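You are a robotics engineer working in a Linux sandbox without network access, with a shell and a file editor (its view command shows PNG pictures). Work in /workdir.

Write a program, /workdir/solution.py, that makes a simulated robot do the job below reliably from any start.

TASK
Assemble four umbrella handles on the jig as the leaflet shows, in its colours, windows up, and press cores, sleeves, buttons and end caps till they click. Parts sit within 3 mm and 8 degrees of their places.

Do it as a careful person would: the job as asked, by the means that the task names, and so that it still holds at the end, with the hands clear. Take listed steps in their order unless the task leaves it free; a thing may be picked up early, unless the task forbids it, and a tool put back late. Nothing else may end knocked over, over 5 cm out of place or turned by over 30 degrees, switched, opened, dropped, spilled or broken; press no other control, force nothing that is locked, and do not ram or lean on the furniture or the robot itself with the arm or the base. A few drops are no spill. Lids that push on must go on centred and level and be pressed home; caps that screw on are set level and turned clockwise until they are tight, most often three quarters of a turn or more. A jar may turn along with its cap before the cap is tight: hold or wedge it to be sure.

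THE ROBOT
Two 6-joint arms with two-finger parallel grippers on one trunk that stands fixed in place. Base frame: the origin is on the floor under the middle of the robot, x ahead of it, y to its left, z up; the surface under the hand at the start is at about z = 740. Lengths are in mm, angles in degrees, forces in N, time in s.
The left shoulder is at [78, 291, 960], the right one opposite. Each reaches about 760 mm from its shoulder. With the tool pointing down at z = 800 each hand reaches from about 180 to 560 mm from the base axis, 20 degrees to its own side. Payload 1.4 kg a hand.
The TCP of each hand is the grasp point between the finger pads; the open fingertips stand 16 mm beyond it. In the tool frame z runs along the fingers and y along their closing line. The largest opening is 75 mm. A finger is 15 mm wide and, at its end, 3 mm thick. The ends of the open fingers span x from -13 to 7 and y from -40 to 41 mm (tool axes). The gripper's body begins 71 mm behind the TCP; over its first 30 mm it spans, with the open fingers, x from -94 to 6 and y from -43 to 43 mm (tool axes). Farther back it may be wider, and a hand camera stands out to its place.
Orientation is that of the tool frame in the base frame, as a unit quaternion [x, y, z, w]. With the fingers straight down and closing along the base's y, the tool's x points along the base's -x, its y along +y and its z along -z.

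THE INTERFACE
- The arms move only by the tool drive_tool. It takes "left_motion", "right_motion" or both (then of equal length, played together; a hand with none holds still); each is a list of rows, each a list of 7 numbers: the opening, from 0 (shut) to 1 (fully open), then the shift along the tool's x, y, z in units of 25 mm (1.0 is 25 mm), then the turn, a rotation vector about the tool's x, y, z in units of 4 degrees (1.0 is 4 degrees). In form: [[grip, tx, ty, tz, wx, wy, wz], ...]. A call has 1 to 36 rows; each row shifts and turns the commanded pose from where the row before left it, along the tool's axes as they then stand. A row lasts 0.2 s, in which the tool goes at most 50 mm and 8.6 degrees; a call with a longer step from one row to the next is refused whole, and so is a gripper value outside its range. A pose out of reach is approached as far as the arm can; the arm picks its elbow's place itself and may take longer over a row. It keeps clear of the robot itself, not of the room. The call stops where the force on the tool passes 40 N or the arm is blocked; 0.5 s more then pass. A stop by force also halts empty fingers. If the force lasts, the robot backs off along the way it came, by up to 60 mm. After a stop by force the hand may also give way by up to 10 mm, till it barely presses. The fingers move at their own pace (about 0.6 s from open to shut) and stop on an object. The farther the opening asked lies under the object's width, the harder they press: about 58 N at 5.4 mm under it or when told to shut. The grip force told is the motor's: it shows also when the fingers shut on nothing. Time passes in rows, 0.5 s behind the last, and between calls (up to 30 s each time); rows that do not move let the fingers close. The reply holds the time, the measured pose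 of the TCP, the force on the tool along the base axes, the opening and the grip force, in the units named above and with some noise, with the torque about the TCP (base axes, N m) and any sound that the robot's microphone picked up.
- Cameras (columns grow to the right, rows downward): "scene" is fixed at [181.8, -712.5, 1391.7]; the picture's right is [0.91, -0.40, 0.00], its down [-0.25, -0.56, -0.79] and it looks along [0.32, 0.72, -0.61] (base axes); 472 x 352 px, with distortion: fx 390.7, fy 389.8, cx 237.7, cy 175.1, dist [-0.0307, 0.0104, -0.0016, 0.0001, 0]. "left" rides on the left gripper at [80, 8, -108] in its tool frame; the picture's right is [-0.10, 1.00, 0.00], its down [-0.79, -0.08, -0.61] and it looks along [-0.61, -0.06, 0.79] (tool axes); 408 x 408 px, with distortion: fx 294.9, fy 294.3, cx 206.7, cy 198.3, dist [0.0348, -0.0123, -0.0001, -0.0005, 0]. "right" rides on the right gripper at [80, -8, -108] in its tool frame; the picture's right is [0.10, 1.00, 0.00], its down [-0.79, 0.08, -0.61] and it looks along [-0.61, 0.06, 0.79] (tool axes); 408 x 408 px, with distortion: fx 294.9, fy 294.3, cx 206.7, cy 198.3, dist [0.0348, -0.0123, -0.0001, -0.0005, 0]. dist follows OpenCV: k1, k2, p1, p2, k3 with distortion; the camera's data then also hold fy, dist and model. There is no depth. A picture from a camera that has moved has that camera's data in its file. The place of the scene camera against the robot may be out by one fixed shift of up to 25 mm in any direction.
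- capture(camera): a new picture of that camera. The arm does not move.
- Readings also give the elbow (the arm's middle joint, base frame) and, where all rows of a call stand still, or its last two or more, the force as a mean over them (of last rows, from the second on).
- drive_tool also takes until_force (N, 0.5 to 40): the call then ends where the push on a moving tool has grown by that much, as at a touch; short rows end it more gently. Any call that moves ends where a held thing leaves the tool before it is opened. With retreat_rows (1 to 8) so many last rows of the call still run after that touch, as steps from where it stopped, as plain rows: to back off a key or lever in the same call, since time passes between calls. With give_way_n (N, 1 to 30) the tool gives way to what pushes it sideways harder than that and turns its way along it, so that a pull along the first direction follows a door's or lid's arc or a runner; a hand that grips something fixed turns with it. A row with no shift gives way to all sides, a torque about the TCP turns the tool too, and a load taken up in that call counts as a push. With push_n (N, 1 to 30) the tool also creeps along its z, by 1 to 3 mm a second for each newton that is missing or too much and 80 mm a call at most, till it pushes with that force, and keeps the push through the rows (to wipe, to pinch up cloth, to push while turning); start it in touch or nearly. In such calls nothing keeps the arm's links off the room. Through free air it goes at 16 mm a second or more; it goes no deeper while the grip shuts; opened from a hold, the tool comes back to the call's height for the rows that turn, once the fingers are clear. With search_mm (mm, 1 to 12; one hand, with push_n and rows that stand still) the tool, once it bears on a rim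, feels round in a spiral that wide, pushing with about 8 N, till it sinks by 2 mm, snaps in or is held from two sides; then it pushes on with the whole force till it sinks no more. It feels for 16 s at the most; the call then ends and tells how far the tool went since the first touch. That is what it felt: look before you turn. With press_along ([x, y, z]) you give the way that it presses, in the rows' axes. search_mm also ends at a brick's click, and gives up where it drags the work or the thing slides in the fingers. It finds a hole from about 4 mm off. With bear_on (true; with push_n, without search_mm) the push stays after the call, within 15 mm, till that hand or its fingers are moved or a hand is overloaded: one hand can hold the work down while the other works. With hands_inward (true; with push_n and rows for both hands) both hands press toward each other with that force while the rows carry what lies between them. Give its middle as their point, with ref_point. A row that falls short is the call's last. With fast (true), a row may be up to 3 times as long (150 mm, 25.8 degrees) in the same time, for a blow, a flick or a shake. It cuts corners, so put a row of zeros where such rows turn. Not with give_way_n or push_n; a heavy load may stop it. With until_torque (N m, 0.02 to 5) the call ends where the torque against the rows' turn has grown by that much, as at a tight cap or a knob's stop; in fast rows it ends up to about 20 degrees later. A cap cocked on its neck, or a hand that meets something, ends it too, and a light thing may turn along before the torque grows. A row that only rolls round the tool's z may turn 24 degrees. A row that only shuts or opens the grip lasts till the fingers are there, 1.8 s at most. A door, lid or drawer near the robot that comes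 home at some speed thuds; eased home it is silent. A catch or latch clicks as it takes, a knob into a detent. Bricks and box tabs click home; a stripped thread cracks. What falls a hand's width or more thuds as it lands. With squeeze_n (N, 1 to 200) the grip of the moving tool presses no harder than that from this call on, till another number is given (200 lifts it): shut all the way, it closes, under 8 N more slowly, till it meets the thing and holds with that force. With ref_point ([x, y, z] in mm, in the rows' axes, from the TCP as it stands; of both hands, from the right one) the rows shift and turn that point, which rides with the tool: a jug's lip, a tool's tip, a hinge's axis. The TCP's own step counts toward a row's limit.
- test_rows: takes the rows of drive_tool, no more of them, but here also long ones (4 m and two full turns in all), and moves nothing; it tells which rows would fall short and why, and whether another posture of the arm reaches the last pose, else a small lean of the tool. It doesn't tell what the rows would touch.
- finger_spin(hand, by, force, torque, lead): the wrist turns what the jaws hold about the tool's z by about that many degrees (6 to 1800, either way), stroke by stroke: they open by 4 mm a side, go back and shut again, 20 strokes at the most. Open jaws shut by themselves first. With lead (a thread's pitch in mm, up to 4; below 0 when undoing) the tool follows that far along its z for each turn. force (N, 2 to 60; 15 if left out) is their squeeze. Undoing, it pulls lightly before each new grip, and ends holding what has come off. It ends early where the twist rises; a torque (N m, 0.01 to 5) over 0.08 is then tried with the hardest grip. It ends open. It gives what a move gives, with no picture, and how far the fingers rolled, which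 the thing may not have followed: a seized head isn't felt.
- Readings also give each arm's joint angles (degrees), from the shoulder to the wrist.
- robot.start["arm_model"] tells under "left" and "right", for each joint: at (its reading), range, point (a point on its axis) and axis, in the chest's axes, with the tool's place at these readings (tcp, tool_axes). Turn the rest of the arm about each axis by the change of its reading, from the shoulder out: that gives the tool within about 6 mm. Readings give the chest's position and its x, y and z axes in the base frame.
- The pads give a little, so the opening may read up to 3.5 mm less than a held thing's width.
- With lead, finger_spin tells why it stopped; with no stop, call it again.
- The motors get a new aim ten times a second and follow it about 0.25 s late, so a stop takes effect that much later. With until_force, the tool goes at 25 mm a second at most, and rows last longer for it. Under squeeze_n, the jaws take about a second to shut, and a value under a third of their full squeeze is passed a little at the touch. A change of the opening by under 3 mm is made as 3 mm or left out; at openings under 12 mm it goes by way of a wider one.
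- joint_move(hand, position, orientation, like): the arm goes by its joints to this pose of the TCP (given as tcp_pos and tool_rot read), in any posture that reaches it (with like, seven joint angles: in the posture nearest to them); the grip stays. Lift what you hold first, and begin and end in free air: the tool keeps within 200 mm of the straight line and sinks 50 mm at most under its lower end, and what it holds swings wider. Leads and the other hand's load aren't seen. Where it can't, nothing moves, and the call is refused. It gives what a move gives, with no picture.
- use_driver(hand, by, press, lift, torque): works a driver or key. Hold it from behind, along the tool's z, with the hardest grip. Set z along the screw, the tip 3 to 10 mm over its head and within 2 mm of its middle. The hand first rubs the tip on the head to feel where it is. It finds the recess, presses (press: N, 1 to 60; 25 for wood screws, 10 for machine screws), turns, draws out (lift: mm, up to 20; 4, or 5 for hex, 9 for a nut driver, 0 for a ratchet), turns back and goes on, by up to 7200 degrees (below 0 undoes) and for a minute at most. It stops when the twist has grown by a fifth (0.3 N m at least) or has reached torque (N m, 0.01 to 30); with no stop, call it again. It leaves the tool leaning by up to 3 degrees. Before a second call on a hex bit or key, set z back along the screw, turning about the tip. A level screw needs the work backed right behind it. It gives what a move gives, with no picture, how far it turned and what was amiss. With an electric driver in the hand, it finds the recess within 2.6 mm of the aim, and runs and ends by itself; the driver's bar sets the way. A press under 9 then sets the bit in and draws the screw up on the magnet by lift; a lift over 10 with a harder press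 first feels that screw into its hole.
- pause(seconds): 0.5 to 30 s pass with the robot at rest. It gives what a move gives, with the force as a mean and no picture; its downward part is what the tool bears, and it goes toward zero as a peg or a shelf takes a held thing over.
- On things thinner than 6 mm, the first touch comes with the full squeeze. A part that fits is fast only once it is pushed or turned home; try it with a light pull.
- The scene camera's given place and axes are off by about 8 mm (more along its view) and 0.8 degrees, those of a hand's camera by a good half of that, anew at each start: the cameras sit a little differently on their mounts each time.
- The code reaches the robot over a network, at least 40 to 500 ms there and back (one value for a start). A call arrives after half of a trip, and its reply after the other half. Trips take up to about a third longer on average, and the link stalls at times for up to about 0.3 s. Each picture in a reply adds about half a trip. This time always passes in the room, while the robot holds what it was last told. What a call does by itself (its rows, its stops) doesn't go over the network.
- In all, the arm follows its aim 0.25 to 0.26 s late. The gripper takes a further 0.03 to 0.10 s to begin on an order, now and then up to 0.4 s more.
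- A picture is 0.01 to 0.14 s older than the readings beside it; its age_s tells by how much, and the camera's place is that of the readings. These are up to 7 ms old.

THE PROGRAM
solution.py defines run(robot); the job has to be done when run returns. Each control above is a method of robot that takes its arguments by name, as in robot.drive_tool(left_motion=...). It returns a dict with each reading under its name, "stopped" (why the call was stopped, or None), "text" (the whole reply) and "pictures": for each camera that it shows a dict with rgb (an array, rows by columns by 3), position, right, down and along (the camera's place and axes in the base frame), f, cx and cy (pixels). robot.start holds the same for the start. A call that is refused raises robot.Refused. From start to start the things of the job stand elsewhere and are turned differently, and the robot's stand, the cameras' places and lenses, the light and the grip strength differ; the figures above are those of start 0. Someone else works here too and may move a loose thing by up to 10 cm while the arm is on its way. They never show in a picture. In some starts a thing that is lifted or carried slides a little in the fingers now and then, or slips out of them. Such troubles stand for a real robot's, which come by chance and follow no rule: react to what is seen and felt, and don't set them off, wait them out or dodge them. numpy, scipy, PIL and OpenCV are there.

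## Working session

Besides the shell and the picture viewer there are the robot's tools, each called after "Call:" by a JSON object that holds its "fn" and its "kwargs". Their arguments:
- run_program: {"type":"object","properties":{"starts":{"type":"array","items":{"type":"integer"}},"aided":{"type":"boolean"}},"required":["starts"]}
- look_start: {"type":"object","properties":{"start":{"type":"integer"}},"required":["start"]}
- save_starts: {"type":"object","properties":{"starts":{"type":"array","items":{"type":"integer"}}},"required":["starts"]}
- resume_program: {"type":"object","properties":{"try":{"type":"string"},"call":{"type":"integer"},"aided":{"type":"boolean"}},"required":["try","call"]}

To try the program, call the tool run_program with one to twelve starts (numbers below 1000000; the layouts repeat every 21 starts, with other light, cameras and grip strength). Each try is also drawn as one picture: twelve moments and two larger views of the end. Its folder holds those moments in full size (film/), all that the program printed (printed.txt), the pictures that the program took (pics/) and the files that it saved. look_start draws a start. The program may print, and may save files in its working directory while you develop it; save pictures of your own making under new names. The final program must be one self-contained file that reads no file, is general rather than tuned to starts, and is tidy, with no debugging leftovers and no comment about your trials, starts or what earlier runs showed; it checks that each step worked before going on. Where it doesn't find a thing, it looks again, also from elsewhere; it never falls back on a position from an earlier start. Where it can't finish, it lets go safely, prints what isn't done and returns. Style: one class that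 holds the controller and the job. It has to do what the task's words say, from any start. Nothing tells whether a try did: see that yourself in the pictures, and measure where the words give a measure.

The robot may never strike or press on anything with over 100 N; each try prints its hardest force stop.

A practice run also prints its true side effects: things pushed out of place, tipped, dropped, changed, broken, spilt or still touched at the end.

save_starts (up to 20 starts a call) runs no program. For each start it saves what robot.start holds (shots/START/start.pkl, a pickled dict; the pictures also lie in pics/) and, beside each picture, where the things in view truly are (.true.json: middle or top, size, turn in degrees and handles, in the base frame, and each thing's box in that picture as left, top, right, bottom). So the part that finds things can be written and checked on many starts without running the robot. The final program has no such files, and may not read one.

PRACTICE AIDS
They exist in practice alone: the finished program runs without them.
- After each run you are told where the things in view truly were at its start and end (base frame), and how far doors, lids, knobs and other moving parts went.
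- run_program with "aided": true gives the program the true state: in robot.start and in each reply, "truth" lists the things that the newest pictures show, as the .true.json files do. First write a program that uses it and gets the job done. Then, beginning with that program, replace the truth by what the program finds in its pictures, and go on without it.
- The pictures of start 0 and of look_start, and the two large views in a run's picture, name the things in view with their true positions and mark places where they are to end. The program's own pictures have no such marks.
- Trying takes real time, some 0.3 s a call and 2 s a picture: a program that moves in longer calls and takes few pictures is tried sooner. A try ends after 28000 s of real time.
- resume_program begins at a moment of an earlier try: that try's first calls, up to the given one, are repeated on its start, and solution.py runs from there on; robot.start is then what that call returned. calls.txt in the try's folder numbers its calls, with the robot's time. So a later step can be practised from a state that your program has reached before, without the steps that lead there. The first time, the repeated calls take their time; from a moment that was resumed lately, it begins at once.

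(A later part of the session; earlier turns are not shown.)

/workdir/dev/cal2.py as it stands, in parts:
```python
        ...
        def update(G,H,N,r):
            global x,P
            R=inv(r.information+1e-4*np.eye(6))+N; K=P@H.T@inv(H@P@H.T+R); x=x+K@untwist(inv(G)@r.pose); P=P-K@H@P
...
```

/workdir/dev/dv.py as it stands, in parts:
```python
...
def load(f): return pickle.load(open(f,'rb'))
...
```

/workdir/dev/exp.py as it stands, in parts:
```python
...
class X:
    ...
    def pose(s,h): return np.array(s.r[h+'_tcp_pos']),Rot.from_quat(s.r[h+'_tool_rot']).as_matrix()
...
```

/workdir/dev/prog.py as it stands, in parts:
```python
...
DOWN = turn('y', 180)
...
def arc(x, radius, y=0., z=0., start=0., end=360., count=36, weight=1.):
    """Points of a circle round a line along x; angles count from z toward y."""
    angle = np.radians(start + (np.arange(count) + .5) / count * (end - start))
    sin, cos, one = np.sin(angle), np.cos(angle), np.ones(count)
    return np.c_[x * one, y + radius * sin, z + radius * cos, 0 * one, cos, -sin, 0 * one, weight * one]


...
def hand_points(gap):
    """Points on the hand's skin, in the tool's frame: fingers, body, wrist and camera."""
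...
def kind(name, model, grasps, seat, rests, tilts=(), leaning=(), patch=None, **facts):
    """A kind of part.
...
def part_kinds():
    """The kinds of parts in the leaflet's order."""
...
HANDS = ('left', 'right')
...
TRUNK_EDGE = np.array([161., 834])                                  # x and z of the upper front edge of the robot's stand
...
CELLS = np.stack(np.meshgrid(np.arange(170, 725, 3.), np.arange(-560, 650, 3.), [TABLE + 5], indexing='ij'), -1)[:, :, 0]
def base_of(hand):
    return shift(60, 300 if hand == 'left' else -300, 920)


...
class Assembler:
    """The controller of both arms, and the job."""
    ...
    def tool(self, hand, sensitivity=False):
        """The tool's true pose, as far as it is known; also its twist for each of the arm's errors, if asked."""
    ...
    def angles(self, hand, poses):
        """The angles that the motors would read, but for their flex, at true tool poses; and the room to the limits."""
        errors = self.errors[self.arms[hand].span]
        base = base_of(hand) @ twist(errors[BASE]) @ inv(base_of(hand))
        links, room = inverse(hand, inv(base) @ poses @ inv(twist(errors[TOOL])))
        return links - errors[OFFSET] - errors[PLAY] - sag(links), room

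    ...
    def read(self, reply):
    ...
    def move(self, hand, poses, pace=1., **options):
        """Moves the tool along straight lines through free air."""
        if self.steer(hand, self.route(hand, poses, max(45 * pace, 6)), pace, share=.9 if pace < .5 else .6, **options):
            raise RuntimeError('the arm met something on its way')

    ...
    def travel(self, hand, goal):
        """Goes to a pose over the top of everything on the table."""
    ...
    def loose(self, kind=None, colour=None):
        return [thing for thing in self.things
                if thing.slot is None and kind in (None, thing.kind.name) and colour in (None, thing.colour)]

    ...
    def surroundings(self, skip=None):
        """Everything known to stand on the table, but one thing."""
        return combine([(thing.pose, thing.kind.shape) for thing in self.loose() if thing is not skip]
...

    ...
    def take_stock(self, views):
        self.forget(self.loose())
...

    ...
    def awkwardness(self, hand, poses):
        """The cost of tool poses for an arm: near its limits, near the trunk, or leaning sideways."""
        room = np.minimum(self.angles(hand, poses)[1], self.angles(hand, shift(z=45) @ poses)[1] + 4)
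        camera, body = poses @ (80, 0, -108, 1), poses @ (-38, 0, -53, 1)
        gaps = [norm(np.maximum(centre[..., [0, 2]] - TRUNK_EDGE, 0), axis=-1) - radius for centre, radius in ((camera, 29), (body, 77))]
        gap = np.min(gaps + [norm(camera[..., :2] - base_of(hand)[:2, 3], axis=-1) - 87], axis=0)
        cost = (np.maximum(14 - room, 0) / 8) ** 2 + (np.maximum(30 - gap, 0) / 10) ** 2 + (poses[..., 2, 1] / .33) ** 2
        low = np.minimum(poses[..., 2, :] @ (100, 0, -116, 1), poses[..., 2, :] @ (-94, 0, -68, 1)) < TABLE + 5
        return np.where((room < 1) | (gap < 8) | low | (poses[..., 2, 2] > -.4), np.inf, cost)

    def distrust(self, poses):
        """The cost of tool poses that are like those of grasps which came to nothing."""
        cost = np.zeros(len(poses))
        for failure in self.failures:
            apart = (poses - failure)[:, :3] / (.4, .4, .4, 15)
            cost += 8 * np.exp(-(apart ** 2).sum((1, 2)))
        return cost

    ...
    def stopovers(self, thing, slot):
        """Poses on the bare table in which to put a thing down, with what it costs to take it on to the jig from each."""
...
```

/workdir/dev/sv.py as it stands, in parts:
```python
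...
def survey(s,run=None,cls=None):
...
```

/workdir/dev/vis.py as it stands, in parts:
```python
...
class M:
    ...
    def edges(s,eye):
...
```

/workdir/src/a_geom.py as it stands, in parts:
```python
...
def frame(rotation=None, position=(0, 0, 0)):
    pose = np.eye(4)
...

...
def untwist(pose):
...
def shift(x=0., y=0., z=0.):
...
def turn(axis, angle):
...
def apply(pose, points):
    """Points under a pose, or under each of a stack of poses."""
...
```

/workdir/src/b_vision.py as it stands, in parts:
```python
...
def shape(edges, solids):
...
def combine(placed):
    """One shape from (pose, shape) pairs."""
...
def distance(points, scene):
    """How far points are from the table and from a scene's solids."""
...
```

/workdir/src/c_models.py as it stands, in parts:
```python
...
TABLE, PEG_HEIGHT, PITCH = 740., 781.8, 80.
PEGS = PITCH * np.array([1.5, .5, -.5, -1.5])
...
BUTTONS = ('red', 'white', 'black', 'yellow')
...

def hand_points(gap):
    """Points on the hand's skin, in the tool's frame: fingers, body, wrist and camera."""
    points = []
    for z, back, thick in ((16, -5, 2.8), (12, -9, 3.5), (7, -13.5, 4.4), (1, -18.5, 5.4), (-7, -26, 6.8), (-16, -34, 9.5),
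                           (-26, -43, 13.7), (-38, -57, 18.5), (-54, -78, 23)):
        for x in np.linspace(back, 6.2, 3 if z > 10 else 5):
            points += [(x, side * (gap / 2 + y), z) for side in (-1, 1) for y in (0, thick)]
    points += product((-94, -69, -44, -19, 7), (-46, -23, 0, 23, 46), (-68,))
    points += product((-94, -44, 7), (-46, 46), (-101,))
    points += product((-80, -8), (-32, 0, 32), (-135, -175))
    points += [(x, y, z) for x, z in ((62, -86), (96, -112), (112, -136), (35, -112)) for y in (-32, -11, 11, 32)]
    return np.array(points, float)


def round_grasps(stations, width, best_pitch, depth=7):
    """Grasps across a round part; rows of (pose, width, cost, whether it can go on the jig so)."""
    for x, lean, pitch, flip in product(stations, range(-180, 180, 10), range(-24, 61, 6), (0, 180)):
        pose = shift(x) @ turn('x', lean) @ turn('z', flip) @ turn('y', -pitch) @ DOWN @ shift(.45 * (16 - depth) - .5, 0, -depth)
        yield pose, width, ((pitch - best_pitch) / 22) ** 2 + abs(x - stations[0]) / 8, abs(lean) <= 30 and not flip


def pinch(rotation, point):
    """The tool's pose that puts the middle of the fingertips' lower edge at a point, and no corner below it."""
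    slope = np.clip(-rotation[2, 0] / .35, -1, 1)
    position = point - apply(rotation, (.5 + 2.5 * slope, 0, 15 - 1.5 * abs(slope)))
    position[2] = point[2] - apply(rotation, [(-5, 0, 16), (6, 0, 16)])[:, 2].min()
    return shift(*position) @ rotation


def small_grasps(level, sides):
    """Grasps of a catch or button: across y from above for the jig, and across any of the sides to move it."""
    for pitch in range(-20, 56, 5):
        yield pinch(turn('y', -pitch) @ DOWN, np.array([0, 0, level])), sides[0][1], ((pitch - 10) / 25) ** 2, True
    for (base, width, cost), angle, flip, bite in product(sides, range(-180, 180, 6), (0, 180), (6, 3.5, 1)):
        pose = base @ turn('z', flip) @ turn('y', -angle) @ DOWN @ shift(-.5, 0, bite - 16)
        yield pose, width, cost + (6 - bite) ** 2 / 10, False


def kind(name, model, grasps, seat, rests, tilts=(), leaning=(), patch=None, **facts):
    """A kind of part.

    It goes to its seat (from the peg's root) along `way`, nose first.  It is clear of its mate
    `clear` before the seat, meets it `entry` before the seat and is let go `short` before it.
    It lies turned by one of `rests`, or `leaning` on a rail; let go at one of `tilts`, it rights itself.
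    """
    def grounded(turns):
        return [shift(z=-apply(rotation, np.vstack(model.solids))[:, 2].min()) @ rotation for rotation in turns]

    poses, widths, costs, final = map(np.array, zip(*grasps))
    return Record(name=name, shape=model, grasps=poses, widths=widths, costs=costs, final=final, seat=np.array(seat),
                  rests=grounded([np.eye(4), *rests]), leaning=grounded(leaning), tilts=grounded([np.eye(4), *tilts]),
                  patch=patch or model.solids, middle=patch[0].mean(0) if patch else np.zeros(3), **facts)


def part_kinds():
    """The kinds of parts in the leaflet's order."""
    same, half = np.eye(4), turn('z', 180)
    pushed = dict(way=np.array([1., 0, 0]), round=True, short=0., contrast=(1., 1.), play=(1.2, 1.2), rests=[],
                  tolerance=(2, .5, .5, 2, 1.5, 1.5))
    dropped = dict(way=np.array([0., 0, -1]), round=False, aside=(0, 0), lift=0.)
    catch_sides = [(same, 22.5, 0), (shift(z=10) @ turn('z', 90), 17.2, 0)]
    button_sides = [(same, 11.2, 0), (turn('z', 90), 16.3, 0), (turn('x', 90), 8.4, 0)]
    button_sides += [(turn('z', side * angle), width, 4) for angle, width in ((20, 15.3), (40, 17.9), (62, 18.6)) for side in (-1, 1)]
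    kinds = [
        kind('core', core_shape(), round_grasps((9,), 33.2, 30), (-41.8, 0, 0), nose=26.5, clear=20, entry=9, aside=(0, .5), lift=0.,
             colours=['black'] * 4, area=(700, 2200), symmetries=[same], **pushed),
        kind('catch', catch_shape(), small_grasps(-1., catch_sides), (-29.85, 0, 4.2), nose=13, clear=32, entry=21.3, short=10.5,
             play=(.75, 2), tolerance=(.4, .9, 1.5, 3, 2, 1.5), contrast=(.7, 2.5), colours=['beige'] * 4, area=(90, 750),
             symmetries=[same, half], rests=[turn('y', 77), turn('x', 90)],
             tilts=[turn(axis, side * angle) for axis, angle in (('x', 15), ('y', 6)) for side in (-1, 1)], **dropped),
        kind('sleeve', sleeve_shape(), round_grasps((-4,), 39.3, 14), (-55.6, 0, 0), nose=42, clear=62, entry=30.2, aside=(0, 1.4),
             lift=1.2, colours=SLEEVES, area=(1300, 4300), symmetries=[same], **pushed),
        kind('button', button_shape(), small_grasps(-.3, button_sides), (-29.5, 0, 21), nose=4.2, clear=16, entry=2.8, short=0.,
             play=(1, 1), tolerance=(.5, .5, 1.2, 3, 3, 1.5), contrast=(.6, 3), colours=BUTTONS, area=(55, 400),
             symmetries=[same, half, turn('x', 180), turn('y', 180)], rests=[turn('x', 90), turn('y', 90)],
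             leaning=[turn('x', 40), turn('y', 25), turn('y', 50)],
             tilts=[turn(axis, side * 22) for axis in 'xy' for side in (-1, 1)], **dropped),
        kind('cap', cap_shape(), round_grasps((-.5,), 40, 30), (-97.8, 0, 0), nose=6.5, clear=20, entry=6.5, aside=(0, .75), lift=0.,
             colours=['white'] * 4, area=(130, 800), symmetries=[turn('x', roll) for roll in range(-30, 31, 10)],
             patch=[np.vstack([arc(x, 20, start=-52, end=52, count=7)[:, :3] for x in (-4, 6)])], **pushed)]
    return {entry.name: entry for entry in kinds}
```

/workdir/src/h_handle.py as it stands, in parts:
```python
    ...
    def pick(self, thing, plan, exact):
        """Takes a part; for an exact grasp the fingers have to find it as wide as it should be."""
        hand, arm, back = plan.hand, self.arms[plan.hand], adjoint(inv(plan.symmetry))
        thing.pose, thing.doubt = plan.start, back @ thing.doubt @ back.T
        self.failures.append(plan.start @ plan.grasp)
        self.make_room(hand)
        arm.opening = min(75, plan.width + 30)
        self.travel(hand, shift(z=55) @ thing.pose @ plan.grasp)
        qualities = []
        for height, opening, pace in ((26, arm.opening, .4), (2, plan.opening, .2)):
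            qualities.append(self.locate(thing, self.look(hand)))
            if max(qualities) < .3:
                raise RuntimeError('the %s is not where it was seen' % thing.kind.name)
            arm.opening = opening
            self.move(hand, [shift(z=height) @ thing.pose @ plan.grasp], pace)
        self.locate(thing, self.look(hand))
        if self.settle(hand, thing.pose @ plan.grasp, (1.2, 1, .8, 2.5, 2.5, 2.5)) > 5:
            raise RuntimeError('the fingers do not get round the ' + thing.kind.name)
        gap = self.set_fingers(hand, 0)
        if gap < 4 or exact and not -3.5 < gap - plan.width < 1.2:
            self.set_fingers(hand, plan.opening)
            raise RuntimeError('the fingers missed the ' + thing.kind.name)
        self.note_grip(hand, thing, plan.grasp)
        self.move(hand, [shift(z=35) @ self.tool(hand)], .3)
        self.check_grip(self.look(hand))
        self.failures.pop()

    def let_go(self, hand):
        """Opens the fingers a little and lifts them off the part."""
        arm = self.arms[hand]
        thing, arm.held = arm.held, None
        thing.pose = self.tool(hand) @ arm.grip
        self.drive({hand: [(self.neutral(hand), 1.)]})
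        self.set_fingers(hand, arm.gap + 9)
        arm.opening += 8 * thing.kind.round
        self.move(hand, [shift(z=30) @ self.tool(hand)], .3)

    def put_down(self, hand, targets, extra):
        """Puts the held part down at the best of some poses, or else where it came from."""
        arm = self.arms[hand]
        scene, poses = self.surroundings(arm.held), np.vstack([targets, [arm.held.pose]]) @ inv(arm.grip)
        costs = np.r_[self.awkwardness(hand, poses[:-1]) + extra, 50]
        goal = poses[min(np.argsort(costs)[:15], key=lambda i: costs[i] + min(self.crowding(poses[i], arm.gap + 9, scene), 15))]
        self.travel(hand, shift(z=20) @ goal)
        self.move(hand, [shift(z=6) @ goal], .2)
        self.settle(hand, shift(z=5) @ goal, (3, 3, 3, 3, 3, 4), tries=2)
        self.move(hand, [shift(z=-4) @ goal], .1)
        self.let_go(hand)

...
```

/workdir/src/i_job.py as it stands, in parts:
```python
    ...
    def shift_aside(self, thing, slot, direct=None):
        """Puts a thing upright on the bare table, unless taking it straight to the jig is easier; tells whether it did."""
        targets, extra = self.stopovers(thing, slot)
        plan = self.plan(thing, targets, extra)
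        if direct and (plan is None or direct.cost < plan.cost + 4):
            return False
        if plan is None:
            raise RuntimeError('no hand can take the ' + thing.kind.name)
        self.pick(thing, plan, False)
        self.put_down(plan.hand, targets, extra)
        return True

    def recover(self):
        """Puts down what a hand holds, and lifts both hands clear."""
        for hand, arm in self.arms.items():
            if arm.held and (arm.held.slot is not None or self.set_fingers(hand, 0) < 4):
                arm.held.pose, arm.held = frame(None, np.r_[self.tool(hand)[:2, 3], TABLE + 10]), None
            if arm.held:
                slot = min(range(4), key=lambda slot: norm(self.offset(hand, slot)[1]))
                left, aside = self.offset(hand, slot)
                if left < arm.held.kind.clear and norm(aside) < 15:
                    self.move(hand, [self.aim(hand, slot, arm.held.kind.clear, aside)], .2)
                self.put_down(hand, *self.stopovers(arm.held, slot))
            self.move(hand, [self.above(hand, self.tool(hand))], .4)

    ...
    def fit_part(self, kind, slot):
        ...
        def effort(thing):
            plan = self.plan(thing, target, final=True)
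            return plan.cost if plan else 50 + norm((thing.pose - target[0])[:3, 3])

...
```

```bash
cd /workdir && cat > tmp/p0.py <<'E'
from v1 import *
from sv import *
for s in map(int,sys.argv[1:]):
    A,V,T=survey(s); A.take_stock(V); A.robot=A.reply=A.last=None
    # true poses for the small parts
    for t in T:
        k=t['name'].split()[-1]
        if k in('catch','button') and t['tilt'] in(0,180):
            L=A.loose(k,t['name'].split()[0]); th=min(L,key=lambda th:norm(th.pose[:3,3]-t['centre'])); d=A.jig[:3,3]; off=np.array([d[0]-round((d[0]-20)/50)*50-20,d[1]-round((d[1]-20)/50)*50-20,0]) if s!=7 else 0
            if norm(th.pose[:3,3]-t['centre'])<25 or k=='button': th.pose=shift(*(np.r_[t['centre'][:2],t['foot_top_z'][0]]+off))@turn('z',t['yaw'])@th.kind.rests[0]
    pickle.dump({k:v for k,v in vars(A).items()},open(f'tmp/stock{s}.pkl','wb'))
E
(python tmp/p0.py 0 1 2 3 4 5 6 7 8 9 &  python tmp/p0.py 10 11 12 13 14 15 16 17 18 19; wait)
cat >> dev/sv.py <<'E'
def stock(s):
    A=Assembler.__new__(Assembler); vars(A).update(load(f'/workdir/tmp/stock{s}.pkl')); K=part_kinds()
    for k in K: vars(A.kinds[k]).update(vars(K[k]))
    return A
E
cat > tmp/p2.py <<'E'
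from v1 import *
from sv import *
for s,k,p in [(1,'button',(582,21)),(10,'catch',(550,-3)),(16,'button',(576,-73)),(18,'button',(555,-62)),(4,'button',(506,-65)),(15,'button',(505,212)),(18,'catch',(506,11)),(3,'button',(440,-93)),(19,'catch',(487,117)),(4,'core',(311,-221)),(10,'core',(353,-152)),(11,'core',(389,-133)),(11,'button',(565,-368)),(11,'button',(628,-336)),(9,'catch',(473,-265))]:
    A=stock(s); th=min(A.loose(k),key=lambda t:norm(t.pose[:2,3]-p)); K=th.kind; sc=A.surroundings(th); tg,ex=A.stopovers(th,0); txt=''
    for h in HANDS:
        n=np.flatnonzero(~K.final); P=th.pose@K.grasps[n]; c=A.awkwardness(h,P); u=n[np.isfinite(c)]; W=[]
        for i in u:
            pts=hand_points(K.widths[i]+8); g=(distance(apply(th.pose@K.grasps[i],pts)+[[(0,0,0)],[(0,0,12)],[(0,0,26)]],sc)-np.minimum(.06*(16-pts[:,2]),6)); W.append((g.min(),i,pts[g.min(0).argmin()]))
        ok=[w[1] for w in W if w[0]>.2]; tt=sum(np.isfinite(A.awkwardness(h,tg@sy@K.grasps[i])).any() for i in ok[:60] for sy in K.symmetries)
        b=max(W,key=lambda w:w[0]) if W else None
        txt+=' %s reach %d free %d tgt %d %s'%(h[0],len(u),len(ok),tt,'' if not b or ok else 'best %.1f at %s'%(b[0],b[2].round()))
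    print(s,k,untwist(inv(A.jig)@th.pose)[[0,1,2,5]].round(),txt)
E
python tmp/p2.py
```

```text
1 button [  61. -102.  -38.   13.]  l reach 43 free 0 tgt 0 best -1.3 at [  6. -31. -38.] r reach 54 free 0 tgt 0 best 0.2 at [  6. -10.  16.]
10 catch [ 34. -69. -29. 158.]  l reach 18 free 0 tgt 0 best -9.0 at [  6. -25. -16.] r reach 27 free 0 tgt 0 best -8.4 at [  6.  22. -16.]
16 button [  63.  -92.  -38. -139.]  l reach 15 free 0 tgt 0 best -8.5 at [  6. -13. -54.] r reach 78 free 3 tgt 6 
18 button [  40. -135.  -38.  -11.]  l reach 38 free 0 tgt 0 best -9.2 at [  6. -12. -26.] r reach 154 free 0 tgt 0 best -3.5 at [  6. -27. -26.]
4 button [ -7. -83. -30. -26.]  l reach 84 free 0 tgt 0 best -0.9 at [  6. -14.  16.] r reach 274 free 0 tgt 0 best -0.9 at [  6. -14.  16.]
15 button [ -9.  96. -30.  90.]  l reach 408 free 0 tgt 0 best -1.7 at [ -5. -16.  16.] r reach 11 free 0 tgt 0 best -1.7 at [ -5. -16.  16.]
18 catch [-16. -60. -21. 133.]  l reach 67 free 8 tgt 16  r reach 57 free 1 tgt 2 
3 button [ -30. -114.  -30.   -6.]  l reach 115 free 1 tgt 2  r reach 407 free 8 tgt 16 
19 catch [-33.  -2. -21. 116.]  l reach 63 free 40 tgt 80  r reach 18 free 16 tgt 32 
4 core [-205. -241.  -19.   -3.]  l reach 38 free 0 tgt 0 best -4.5 at [ -5. -23.  16.] r reach 43 free 0 tgt 0 best -5.2 at [  1. -25.   7.]
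10 core [-164. -217.  -19.   -0.]  l reach 47 free 0 tgt 0 best -5.1 at [-1. 21. 12.] r reach 60 free 0 tgt 0 best -4.8 at [ -1. -21.  12.]
11 core [-182. -206.  -19.    5.]  l reach 46 free 0 tgt 0 best -4.9 at [-1. 21. 12.] r reach 58 free 0 tgt 0 best -4.8 at [  6. -26.   1.]
11 button [   2. -440.  -38.  106.]  l reach 0 free 0 tgt 0  r reach 245 free 45 tgt 90 
11 button [  62. -408.  -38.  -78.]  l reach 0 free 0 tgt 0  r reach 79 free 4 tgt 8 
9 catch [   5. -329.  -31.   72.]  l reach 0 free 0 tgt 0  r reach 33 free 30 tgt 0 
```

```bash
cd /workdir && python - <<'E'
s=open('src/c_models.py').read()
i=s.index('def hand_points(gap):'); j=s.index('def round_grasps(')
s=s[:i]+'''def hand_points(gap):
    """Points on the hand's skin, in the tool's frame: fingers, body, wrist and camera; one set for each gap."""
    return SKIN[:, :3] + np.multiply.outer(gap / 2, SKIN[:, 3:] * (0, 1, 0))


SKIN = np.array(
    [(x, side * y, z, side)
     for z, back, thick in ((16, -5, 2.8), (12, -9, 3.5), (7, -13.5, 4.4), (1, -18.5, 5.4), (-7, -26, 6.8), (-16, -34, 9.5),
                            (-26, -43, 13.7), (-38, -57, 18.5), (-54, -78, 23))
     for x in np.linspace(back, 6.2, 3 if z > 10 else 5) for side in (-1, 1) for y in (0, thick)]
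    + list(product((-94, -69, -44, -19, 7), (-46, -23, 0, 23, 46), (-68,), (0,)))
    + list(product((-94, -44, 7), (-46, 46), (-101,), (0,))) + list(product((-80, -8), (-32, 0, 32), (-135, -175), (0,)))
    + [(x, y, z, 0) for x, z in ((62, -86), (96, -112), (112, -136), (35, -112)) for y in (-32, -11, 11, 32)], float)


def grasp_set(rows, symmetries):
    """Grasps from rows of the tool's pose on the part, the part's width there and a cost."""
    poses, widths, costs = map(np.array, zip(*rows))
    return Record(poses=poses, widths=widths, costs=costs, symmetries=symmetries)


'''+s[j:]
i=s.index('def round_grasps('); j=s.index('def pinch(')
s=s[:i]+'''def round_grasps(station, width, best_pitch):
    """Grasps across a round part; the last entry of a row tells whether it can go on the jig so."""
    for lean, pitch, flip in product(range(-180, 180, 10), range(-24, 61, 6), (0, 180)):
        pose = shift(station) @ turn('x', lean) @ turn('z', flip) @ turn('y', -pitch) @ DOWN @ shift(3.55, 0, -7)
        yield pose, width, ((pitch - best_pitch) / 22) ** 2, abs(lean) <= 30 and not flip


'''+s[j:]
s=s.replace('''    for (base, width, cost), angle, flip, bite in product(sides, range(-180, 180, 6), (0, 180), (6, 3.5, 1)):
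        pose = base @ turn('z', flip) @ turn('y', -angle) @ DOWN @ shift(-.5, 0, bite - 16)
        yield pose, width, cost + (6 - bite) ** 2 / 10, False
''','''    for (base, width), angle, flip, bite, aside in product(sides, range(-180, 180, 6), (0, 180), (6, 3.5, 1), (0, -3, 3)):
        pose = base @ turn('z', flip) @ turn('y', -angle) @ DOWN @ shift(aside - .5, 0, bite - 16)
        yield pose, width, (6 - bite) ** 2 / 25 + aside ** 2 / 8, False


def rough_grasps(model, pose):
    """Grasps that aren't square with a small part at a pose, for tight places."""
    turns = inv(frame(pose[:3, :3])) @ np.array([turn('z', yaw) @ turn('y', -pitch) @ turn('x', side) @ DOWN for yaw in range(-120, 121, 10)
                                                 for pitch in range(-18, 49, 6) for side in range(-30, 31, 10)])
    x, y, z = np.moveaxis(apply(inv(turns), np.vstack(model.solids + [model.edges[::3, :3]])), -1, 0)
    for bite, aside in product((6, 4, 2, 0, -3, -6), (0, -3, 3, -6, 6)):
        def between(margin):
            return (z < bite + margin) & (x - aside < 5.5 + margin) & (x - aside > -5.5 - margin - .9 * (bite - z))
        low, high = (side * np.where(between(3), side * y, -20).max(1) for side in (-1, 1))
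        share, span = between(-1.5).mean(1), sum(np.where(between(-1.5), side * y, -20).max(1) for side in (-1, 1))
        for row in np.flatnonzero((share > .2) & (span > .75 * (high - low))):
            cost = 5 + 6 * max(0, .55 - share[row]) + aside ** 2 / 20
            yield turns[row] @ shift(aside - .5, (low[row] + high[row]) / 2, bite - 16), high[row] - low[row], cost
''')
s=s.replace("def kind(name, model, grasps, seat, rests,","def kind(name, model, grasps, seat, symmetries, rests,")
s=s.replace('''    poses, widths, costs, final = map(np.array, zip(*grasps))
    return Record(name=name, shape=model, grasps=poses, widths=widths, costs=costs, final=final, seat=np.array(seat),
''','''    rows = list(grasps)
    return Record(name=name, shape=model, seat=np.array(seat), grasps=grasp_set([row[:3] for row in rows], symmetries),
                  fitting=grasp_set([row[:3] for row in rows if row[3]], symmetries),
''')
s=s.replace("[(same, 22.5, 0), (shift(z=10) @ turn('z', 90), 17.2, 0)]","[(same, 22.5), (shift(z=10) @ turn('z', 90), 17.2)]")
s=s.replace("[(same, 11.2, 0), (turn('z', 90), 16.3, 0), (turn('x', 90), 8.4, 0)]","[(same, 11.2), (turn('z', 90), 16.3), (turn('x', 90), 8.4)]")
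s=s.replace("    button_sides += [(turn('z', side * angle), width, 4) for angle, width in ((20, 15.3), (40, 17.9), (62, 18.6)) for side in (-1, 1)]\n","")
s=s.replace("round_grasps((9,),","round_grasps(9,").replace("round_grasps((-4,),","round_grasps(-4,").replace("round_grasps((-.5,),","round_grasps(-.5,")
open('src/c_models.py','w').write(s)

s=open('src/h_handle.py').read()
s=s.replace("self.travel(hand, shift(z=55) @ thing.pose @ plan.grasp)","up = self.way_up(hand, plan.start @ plan.grasp)\n        self.travel(hand, shift(*55 * up) @ thing.pose @ plan.grasp)")
s=s.replace("self.move(hand, [shift(z=height) @ thing.pose @ plan.grasp], pace)","self.move(hand, [shift(*height * up) @ thing.pose @ plan.grasp], pace)")
s=s.replace("self.move(hand, [shift(z=35) @ self.tool(hand)], .3)","self.move(hand, [shift(*35 * up) @ self.tool(hand)], .3)")
s=s.replace('''        goal = poses[min(np.argsort(costs)[:15], key=lambda i: costs[i] + min(self.crowding(poses[i], arm.gap + 9, scene), 15))]
''','''        best = np.argsort(costs)[:15]
        goal = poses[best[np.argmin(costs[best] + np.minimum(self.crowding(hand, shift(z=1) @ poses[best], arm.gap + 9, scene), 15))]]
''')
s=s.replace("self.move(hand, [shift(z=30) @ self.tool(hand)], .3)","self.move(hand, [shift(*30 * self.way_up(hand, self.tool(hand))) @ self.tool(hand)], .3)")
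open('src/h_handle.py','w').write(s)

s=open('src/i_job.py').read()
s=s.replace('''        targets, extra = self.stopovers(thing, slot)
        plan = self.plan(thing, targets, extra)
        if direct and''','''        plan, targets, extra = self.plan_stopover(thing, slot)
        if direct and''')
s=s.replace("self.plan(thing, target, final=True)","self.plan(thing, kind.fitting, target)")
s=s.replace("self.put_down(hand, *self.stopovers(arm.held, slot))","self.put_down(hand, *self.stopovers(arm.held, slot)[0])")
open('src/i_job.py','w').write(s)
E
cat > src/g_plan.py <<'E'

    # ------------------------------------------------------------------------------ choosing grasps

    def seat(self, kind, slot, back=0.):
        return self.jig @ shift(y=PEGS[slot]) @ shift(*(kind.seat - back * kind.way))

    def way_up(self, hand, poses):
        """How the tool leaves poses, for each mm of height: straight up if the arm reaches so, else along the fingers."""
        upright = self.angles(hand, shift(z=55) @ poses)[1] > -1
        return np.where(upright[..., None], (0., 0, 1), poses[..., :3, 2] / np.minimum(poses[..., 2:3, 2], -.4))

    def crowding(self, hand, poses, openings, scene):
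        """The cost of how near to other things the hand comes at poses and on its way down to them."""
        points = hand_points(openings) @ np.swapaxes(poses[:, :3, :3], 1, 2) + poses[:, None, :3, 3]
        gaps = distance(points + np.multiply.outer((0, 11, 24), self.way_up(hand, poses)[:, None]), scene)
        worst = (gaps - np.minimum(.05 * (16 - SKIN[:, 2]), 5)).min((0, 2))
        return np.where(worst < 0, np.inf, .3 * np.maximum(0, 3.5 - worst) ** 2)

    def awkwardness(self, hand, poses):
        """The cost of tool poses for an arm: near its limits, near the trunk, or leaning sideways."""
        low = np.minimum(poses[..., 2, :] @ (100, 0, -116, 1), poses[..., 2, :] @ (-94, 0, -68, 1)) < TABLE + 5
        costs, possible = np.full(low.shape, np.inf), ~low & (poses[..., 2, 2] < -.4) & (np.abs(poses[..., 2, 1]) < .62)
        poses = poses[possible]
        backed = [self.angles(hand, pose)[1] for pose in (poses, shift(z=45) @ poses, poses @ shift(z=-50))]
        room = np.minimum(backed[0], np.maximum(backed[1] + 4, backed[2] + 2))
        camera, body = poses @ (80, 0, -108, 1), poses @ (-38, 0, -53, 1)
        gaps = [norm(np.maximum(centre[:, [0, 2]] - TRUNK_EDGE, 0), axis=1) - radius for centre, radius in ((camera, 29), (body, 77))]
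        gap = np.min(gaps + [norm(camera[:, :2] - base_of(hand)[:2, 3], axis=1) - 87], axis=0)
        cost = (np.maximum(14 - room, 0) / 8) ** 2 + (np.maximum(30 - gap, 0) / 10) ** 2 + (poses[:, 2, 1] / .33) ** 2
        costs[possible] = np.where((room < 1) | (gap < 8), np.inf, cost)
        return costs

    def distrust(self, poses):
        """The cost of tool poses that are like those of grasps which came to nothing."""
        return sum(8 * np.exp(-(((poses - failure)[:, :3] / (.4, .4, .4, 15)) ** 2).sum((1, 2))) for failure in self.failures)

    def plan(self, thing, grasps, targets, extra=0.):
        """The cheapest of some grasps that takes a thing to one of the target poses, or None."""
        scene, best, limit = self.surroundings(thing), None, 60.
        for hand, symmetry in product(HANDS, grasps.symmetries):
            start = thing.pose @ symmetry
            poses = start @ grasps.poses
            costs = grasps.costs + self.awkwardness(hand, poses) + self.distrust(poses)
            for batch in np.array_split(np.argsort(costs), len(costs) // 200 + 1):
                batch = batch[costs[batch] + np.min(extra) < limit]
                if not len(batch):
                    break
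                crowding = np.array([self.crowding(hand, poses[batch], grasps.widths[batch] + play, scene) + (14 - play) / 5
                                     for play in (14, 8)])
                for cost, narrow, number in sorted(zip(costs[batch] + crowding.min(0), crowding.argmin(0), batch)):
                    if cost + np.min(extra) >= limit:
                        break
                    ends, width = targets @ grasps.poses[number], grasps.widths[number]
                    totals = cost + self.awkwardness(hand, ends) + extra
                    rows = np.argsort(totals)[:3]
                    if totals[rows[0]] < limit:
                        total = (totals[rows] + self.crowding(hand, shift(z=4) @ ends[rows], width + 8, scene)).min()
                        if total < limit:
                            limit, best = total - .1, Record(cost=total, hand=hand, symmetry=symmetry, start=start, width=width,
                                                             grasp=grasps.poses[number], opening=width + 14 - 6 * narrow)
        return best

    def in_the_way(self, place, margin=0.):
        """Whether a place is where the handles will be, or behind them."""
        x, y, _ = apply(inv(self.jig), place)
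        return -122 - margin < x < 140 and abs(y) < 160 + margin

    def shortlist(self, places, rest, grasps, goals, extra):
        """The best poses for a part that lies so at one of some places, with the cost of taking it on to a goal."""
        poses = np.array([shift(*place[:2], TABLE) @ turn('z', yaw) @ rest for place in places for yaw in range(-180, 180, 15)])
        onward = np.full(len(poses), 30.)
        for hand, symmetry in product(HANDS, grasps.symmetries[:4]):
            heights = (rest @ symmetry @ grasps.poses)[:, 2]
            usable = np.flatnonzero((heights[:, 2] < -.62) & (np.abs(heights[:, 1]) < .4) & (heights @ (0, 0, 16, 1) > 3))
            costs = grasps.costs[usable] + (self.awkwardness(hand, goals[:, None] @ grasps.poses[usable]) + extra[:, None]).min(0)
            for cost, number in sorted(zip(costs, usable))[:6]:
                if cost < onward.min() + 3:
                    onward = np.minimum(onward, cost + self.awkwardness(hand, poses @ symmetry @ grasps.poses[number]))
        best = np.argsort(onward + self.chance.uniform(0, 2, len(poses)))[:150]
        return poses[best], onward[best]

    def stopovers(self, thing, slot):
        """Poses on the bare table for a thing, and the cost of going on from each: upright ones, then ones as it lies now."""
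        kind, scene = thing.kind, self.surroundings(thing)
        room = 3 * cv2.distanceTransform(np.pad(self.bare, 1), cv2.DIST_L2, 3)[1:-1, 1:-1]
        need = 26 + .45 * np.sqrt(kind.area[1])
        ring = need * np.vstack([arc(0, radius, count=12)[:, [1, 2, 0]] for radius in (.3, .65, 1)])
        places = [place for place in CELLS[:150:9, ::9][room[:150:9, ::9] > .7 * need]
                  if not self.in_the_way(place, need - 15) and distance(place + ring, scene).min() > 4]
        if not places:
            raise RuntimeError('there is no room on the table')
        poses, onward = self.shortlist(places, kind.rests[0], kind.fitting, self.seat(kind, slot, kind.short)[None], np.zeros(1))
        targets = np.vstack([poses @ inv(kind.rests[0]) @ tilt for tilt in kind.tilts])
        extra = np.concatenate([onward] + [onward + 3] * (len(kind.tilts) - 1))
        rest = frame(thing.pose[:3, :3])
        rest[2, 3] = -apply(rest, np.vstack(kind.shape.solids))[:, 2].min()
        if max((rest @ symmetry)[2, 2] for symmetry in kind.grasps.symmetries) > .95:
            return (targets, extra), (poses @ inv(kind.rests[0]) @ (turn('x', 180) if rest[2, 2] < 0 else np.eye(4)), onward)
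        poses, onward = self.shortlist(places, rest, kind.grasps, targets[::5], extra[::5])
        return (np.vstack([targets, poses]), np.r_[extra, onward + 5]), (poses, onward + 5)

    def plan_stopover(self, thing, slot):
        """The best way to put a thing down elsewhere: a plan or None, with its targets and their costs."""
        square, rough = self.stopovers(thing, slot)
        options = [(self.plan(thing, thing.kind.grasps, *square), *square)]
        if not thing.kind.round and not (options[0][0] and options[0][0].cost < rough[1].min() + 9):
            grasps = grasp_set(rough_grasps(thing.kind.shape, thing.pose), [np.eye(4)])
            options.append((self.plan(thing, grasps, *rough), *rough))
        return min(options, key=lambda option: option[0].cost if option[0] else np.inf)
E
python - <<'E'
s=open('/workdir/src/g_plan.py').read()
s=s.replace("return (targets, extra), (poses @ inv(kind.rests[0]) @ (turn('x', 180) if rest[2, 2] < 0 else np.eye(4)), onward)","return (targets, extra), (poses @ turn('x', 180 * (rest[2, 2] < 0)), onward)")
open('/workdir/src/g_plan.py','w').write(s)
E
python build.py; cat > tmp/p1.py <<'E'
from v1 import *
from sv import *
def tilt(P): return np.degrees(np.arccos(abs(P[2,2])))
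def desc(p): return '-' if p is None else '%s%.1f'%(p.hand[0],p.cost)
for s in map(int,sys.argv[1:]):
    A=stock(s); t0=time.time(); out=[]
    def stage(th,slot,direct=None):
        p,tg,ex=A.plan_stopover(th,slot)
        if direct and (p is None or direct.cost<p.cost+4): return ''
        rough=p and np.abs(p.grasp[:3,1]).max()<.999 and not th.kind.round
        out.append('<%s%s%s:%s%s>'%(th.colour[:3],th.kind.name[0].upper(),'@%d,%d,t%d'%(*th.pose[:2,3],tilt(th.pose)) if not p or p.cost>8 else '',desc(p),'R' if rough else ''))
        if p:
            T=tg[np.argmin(A.awkwardness(p.hand,tg@p.grasp)+ex)]
            th.pose=shift(*T[:2,3],TABLE)@turn('z',np.degrees(np.arctan2(T[1,0],T[0,0])))@th.kind.rests[0] if tilt(T)<30 else T
        return 'ok' if p else ''
    for th in A.loose('catch')+A.loose('button'):
        if A.in_the_way(th.pose[:3,3]): stage(th,np.argmin(np.abs(PEGS-apply(inv(A.jig),th.pose[:3,3])[1])) if th.kind.name=='catch' else BUTTONS.index(th.colour))
    for kind in A.kinds.values():
        out.append('|')
        for slot in range(4):
            tg=A.seat(kind,slot,kind.short)[None]; L=A.loose(kind.name,kind.colours[slot])
            if not L: out.append('NONE'); continue
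            P=[A.plan(th,kind.fitting,tg) for th in L]; k=np.argmin([p.cost if p else 50+norm((th.pose-tg[0])[:3,3]) for p,th in zip(P,L)]); th,p=L[k],P[k]
            for _ in range(3):
                if not(p and p.cost<4) and stage(th,slot,p): p=A.plan(th,kind.fitting,tg)
                else: break
            if not p or p.cost>3: out.append(desc(p).replace('-','FAIL'))
            th.slot=slot; A.work=combine([(np.eye(4),A.work),(shift(y=PEGS[slot])@shift(*kind.seat),kind.shape)])
    print(s,' '.join(out),'%.0fs'%(time.time()-t0),flush=True)
E
(python tmp/p1.py 0 1 2 3 4 5 6 7 8 9 > tmp/o1.txt 2>&1 &  python tmp/p1.py 10 11 12 13 14 15 16 17 18 19 > tmp/o2.txt 2>&1; wait); cat tmp/o1.txt tmp/o2.txt
```

```text
0 <beiC:l0.5> <beiC:r1.3> <yelB:l2.8> | | | | <redB:r7.2R> l3.9 | 15s
1 <beiC:l0.0> <beiC:l0.0> <redB:r2.0> <blaB:l2.7> | | | | <whiB:r0.0> | 5s
2 | | | | <redB:l3.4> <whiB:r0.0> | 6s
3 <beiC:l0.0> <redB:l1.9> <whiB:r0.2> | r3.4 | | | <blaB:r2.8> | 8s
4 <blaB@510,-65,t0:l10.2R> | <blaC:r1.5> | | | r7.0 <whiB:r0.2> <yelB:r6.9R> | 84s
5 | | | <bluS:l0.0> | <redB:r7.0R> <blaB:r0.4> | 11s
6 <beiC:l0.0> | | <beiC:r0.0> | l3.5 | <redB:r2.7> l5.2 <blaB:l0.6> r3.1 | 6s
7 <beiC:l0.0> | <blaC@274,-145,t2:-> FAIL <blaC@281,-206,t1:-> FAIL <blaC@290,-269,t2:-> FAIL NONE | | | <whiB:r4.4> | 9s
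8 <beiC:l0.0> <beiC:l0.2> | r3.0 | | | r3.6 | 4s
9 | r4.3 | <beiC:r0.0> <beiC:r5.0> <beiC:r3.0> | | <redB:r0.0> <whiB:r4.4> <blaB:r0.4> | 11s
10 <beiC@554,-7,t0:-> | l3.5 r3.1 | <beiC@554,-7,t0:-> FAIL <beiC:l0.0> | | <redB:r0.0> r4.5 <yelB@307,-233,t0:r9.1R> | 150s
11 <yelB:r1.7> | <blaC:r1.5> | | | <redB:r0.1> <whiB:r3.3> | 7s
12 <blaB:l2.8> | | | | r3.3 | 4s
13 <beiC:l0.0> <beiC:l1.9> <yelB:l1.0> | <blaC:r0.8> | | | <redB:r0.0> | 6s
14 <beiC:l0.9> | | r3.3 | | <redB:r6.3> <whiB:r0.0> | 7s
15 <whiB:l3.4> <blaB@509,211,t0:-> | | r3.2 <beiC:r0.0> <beiC:r0.1> | | <redB:r0.0> <blaB@509,211,t0:-> FAIL | 115s
16 <beiC:l0.0> <redB:r0.6> <whiB:l0.0> | | <beiC:r0.0> <beiC:r0.0> | | r3.6 | 6s
17 <blaB:l0.0> <yelB:r2.6> | <blaC:r0.9> | <beiC:r0.0> | | <redB:r0.5> | 6s
18 <beiC:l3.6> <yelB:r3.8> | | | | <redB:r0.0> | 6s
19 <beiC:l0.0> <blaB:l0.0> | r3.6 | <beiC:r5.2> <beiC:r3.2> | | <whiB:r0.0> | 9s
```

```bash
cd /workdir && cat > tmp/p2.py <<'E'
from v1 import *
from sv import *
for s,k,p in [(7,'core',(274,-145)),(10,'catch',(550,-3)),(15,'button',(505,212)),(4,'button',(506,-65))]:
    A=stock(s); th=min(A.loose(k),key=lambda t:norm(t.pose[:2,3]-p)); K=th.kind; sc=A.surroundings(th)
    print(s,k,untwist(inv(A.jig)@th.pose).round(1),untwist(th.pose).round(1))
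    t0=time.time(); G=K.grasps if K.round else grasp_set(rough_grasps(K.shape,th.pose),[np.eye(4)]); print('  grasps',len(G.costs),'%.1fs'%(time.time()-t0))
    for h in HANDS:
        P=th.pose@G.poses; c=A.awkwardness(h,P); u=np.flatnonzero(np.isfinite(c))
        if not len(u): continue
        pts=hand_points(G.widths[u]+8)@np.swapaxes(P[u,:3,:3],1,2)+P[u,None,:3,3]
        g=distance(pts+np.multiply.outer((0,11,24),A.way_up(h,P[u])[:,None]),sc)-np.minimum(.05*(16-SKIN[:,2]),5); w=g.min((0,2))
        for i in np.argsort(-w)[:3]:
            lv,pt=np.unravel_index(g[:,i].argmin(),g[:,i].shape); print('  ',h,len(u),'worst %.1f'%w[i],'level',lv,SKIN[pt].round(),'jig',apply(inv(A.jig),pts[i,pt]).round(),'rot',untwist(P[u[i]]@DOWN)[3:].round(),'cost %.1f+%.1f'%(G.costs[u[i]],c[u[i]]))
E
python tmp/p2.py
```

```text
7 core [-199.9 -274.8  -16.6   -0.1    2.2    6.8] [ 274.7 -145.7  765.    -0.1    2.1    7.5]
  grasps 1080 0.0s
   left 31 worst -2.7 level 0 [-9. -4. 12. -1.] jig [-182. -297.  -22.] rot [ 0. -4.  7.] cost 1.2+0.6
   left 31 worst -3.3 level 0 [-9. -4. 12. -1.] jig [-183. -297.  -22.] rot [-0.  2.  7.] cost 1.9+0.8
   left 31 worst -3.7 level 0 [-9.  0. 12.  1.] jig [-188. -254.  -26.] rot [-10.   1.   8.] cost 1.9+0.3
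   right 41 worst -2.3 level 0 [-9. -4. 12. -1.] jig [-185. -297.  -24.] rot [-1. 20.  7.] cost 4.8+0.0
   right 41 worst -2.7 level 0 [-9. -4. 12. -1.] jig [-182. -297.  -22.] rot [ 0. -4.  7.] cost 1.2+0.6
   right 41 worst -2.8 level 0 [-14.  -4.   7.  -1.] jig [-179. -297.  -21.] rot [-2. 26.  7.] cost 6.0+0.0
10 catch [ 34.1 -69.4 -28.9   0.   -0.  157.9] [554.   -7.7 752.9   0.    0.  157. ]
  grasps 53076 1.6s
   left 14247 worst -2.2 level 0 [  6.  18. -38.   1.] jig [ 18. -18.  10.] rot [-20. -18.  -3.] cost 6.9+1.0
   left 14247 worst -2.3 level 0 [  6.   0. -26.   1.] jig [ 17. -47.   9.] rot [-10. -24.  -2.] cost 8.2+0.2
   left 14247 worst -2.7 level 0 [-94.  46. -68.   0.] jig [108.   4.  65.] rot [-20. -18.  -3.] cost 8.2+1.0
   right 14034 worst -0.7 level 0 [  6.   0. -38.  -1.] jig [  17. -105.   16.] rot [ 20. -18.   3.] cost 7.1+1.0
   right 14034 worst -1.7 level 0 [  6.   0. -26.   1.] jig [ 15. -61.  14.] rot [ 10. -24.   2.] cost 8.4+0.2
   right 14034 worst -1.9 level 0 [  6. -18. -38.  -1.] jig [  18. -121.   10.] rot [ 20. -24.   4.] cost 8.7+0.9
15 button [ -9.5  96.  -29.7  -0.   -0.   90.3] [509.2 211.8 751.9   0.    0.   90. ]
  grasps 29897 0.7s
   left 19857 worst -0.9 level 0 [-18.   5.   1.   1.] jig [ -8. 111.  -1.] rot [  9. -48.   4.] cost 7.4+0.1
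   left 19857 worst -1.3 level 0 [-18.   7.  -7.   1.] jig [-13. 112.   2.] rot [  9. -48.   4.] cost 7.3+0.1
   left 19857 worst -1.4 level 1 [-14.   4.   7.   1.] jig [-13. 113. -13.] rot [  8. -47.  19.] cost 6.8+0.0
   right 520 worst -2.9 level 0 [ 6. -3. 16. -1.] jig [ -6.  81. -37.] rot [ 19. -47.   8.] cost 6.9+1.5
   right 520 worst -3.4 level 0 [ 6. -3. 16. -1.] jig [ -9.  82. -37.] rot [ 19. -47.   8.] cost 6.6+1.1
   right 520 worst -3.5 level 0 [-26.  -7.  -7.  -1.] jig [ 2. 74.  3.] rot [ 18. -46.  23.] cost 6.8+1.8
4 button [ -7.2 -83.1 -29.8   0.    0.  -26.5] [510.8 -65.2 751.9   0.    0.  -27. ]
  grasps 30133 0.8s
   left 6634 worst 0.2 level 0 [ 6. -3. 16. -1.] jig [-11. -98. -34.] rot [ -0. -42.  -0.] cost 6.9+0.0
   left 6634 worst -0.2 level 0 [ 6. -3. 16. -1.] jig [-13. -95. -34.] rot [ -4. -48.  -9.] cost 6.9+0.0
   left 6634 worst -0.2 level 0 [ 6. -3. 16. -1.] jig [ -8. -99. -34.] rot [  4. -48.   9.] cost 6.8+0.0
   right 13643 worst 0.2 level 0 [ 6. -3. 16. -1.] jig [-11. -98. -34.] rot [ -0. -42.  -0.] cost 6.9+0.0
   right 13643 worst -0.2 level 0 [ 6. -3. 16. -1.] jig [-13. -95. -34.] rot [ -4. -48.  -9.] cost 6.9+0.0
   right 13643 worst -0.2 level 0 [ 6. -3. 16. -1.] jig [ -8. -99. -34.] rot [  4. -48.   9.] cost 6.8+0.0
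```

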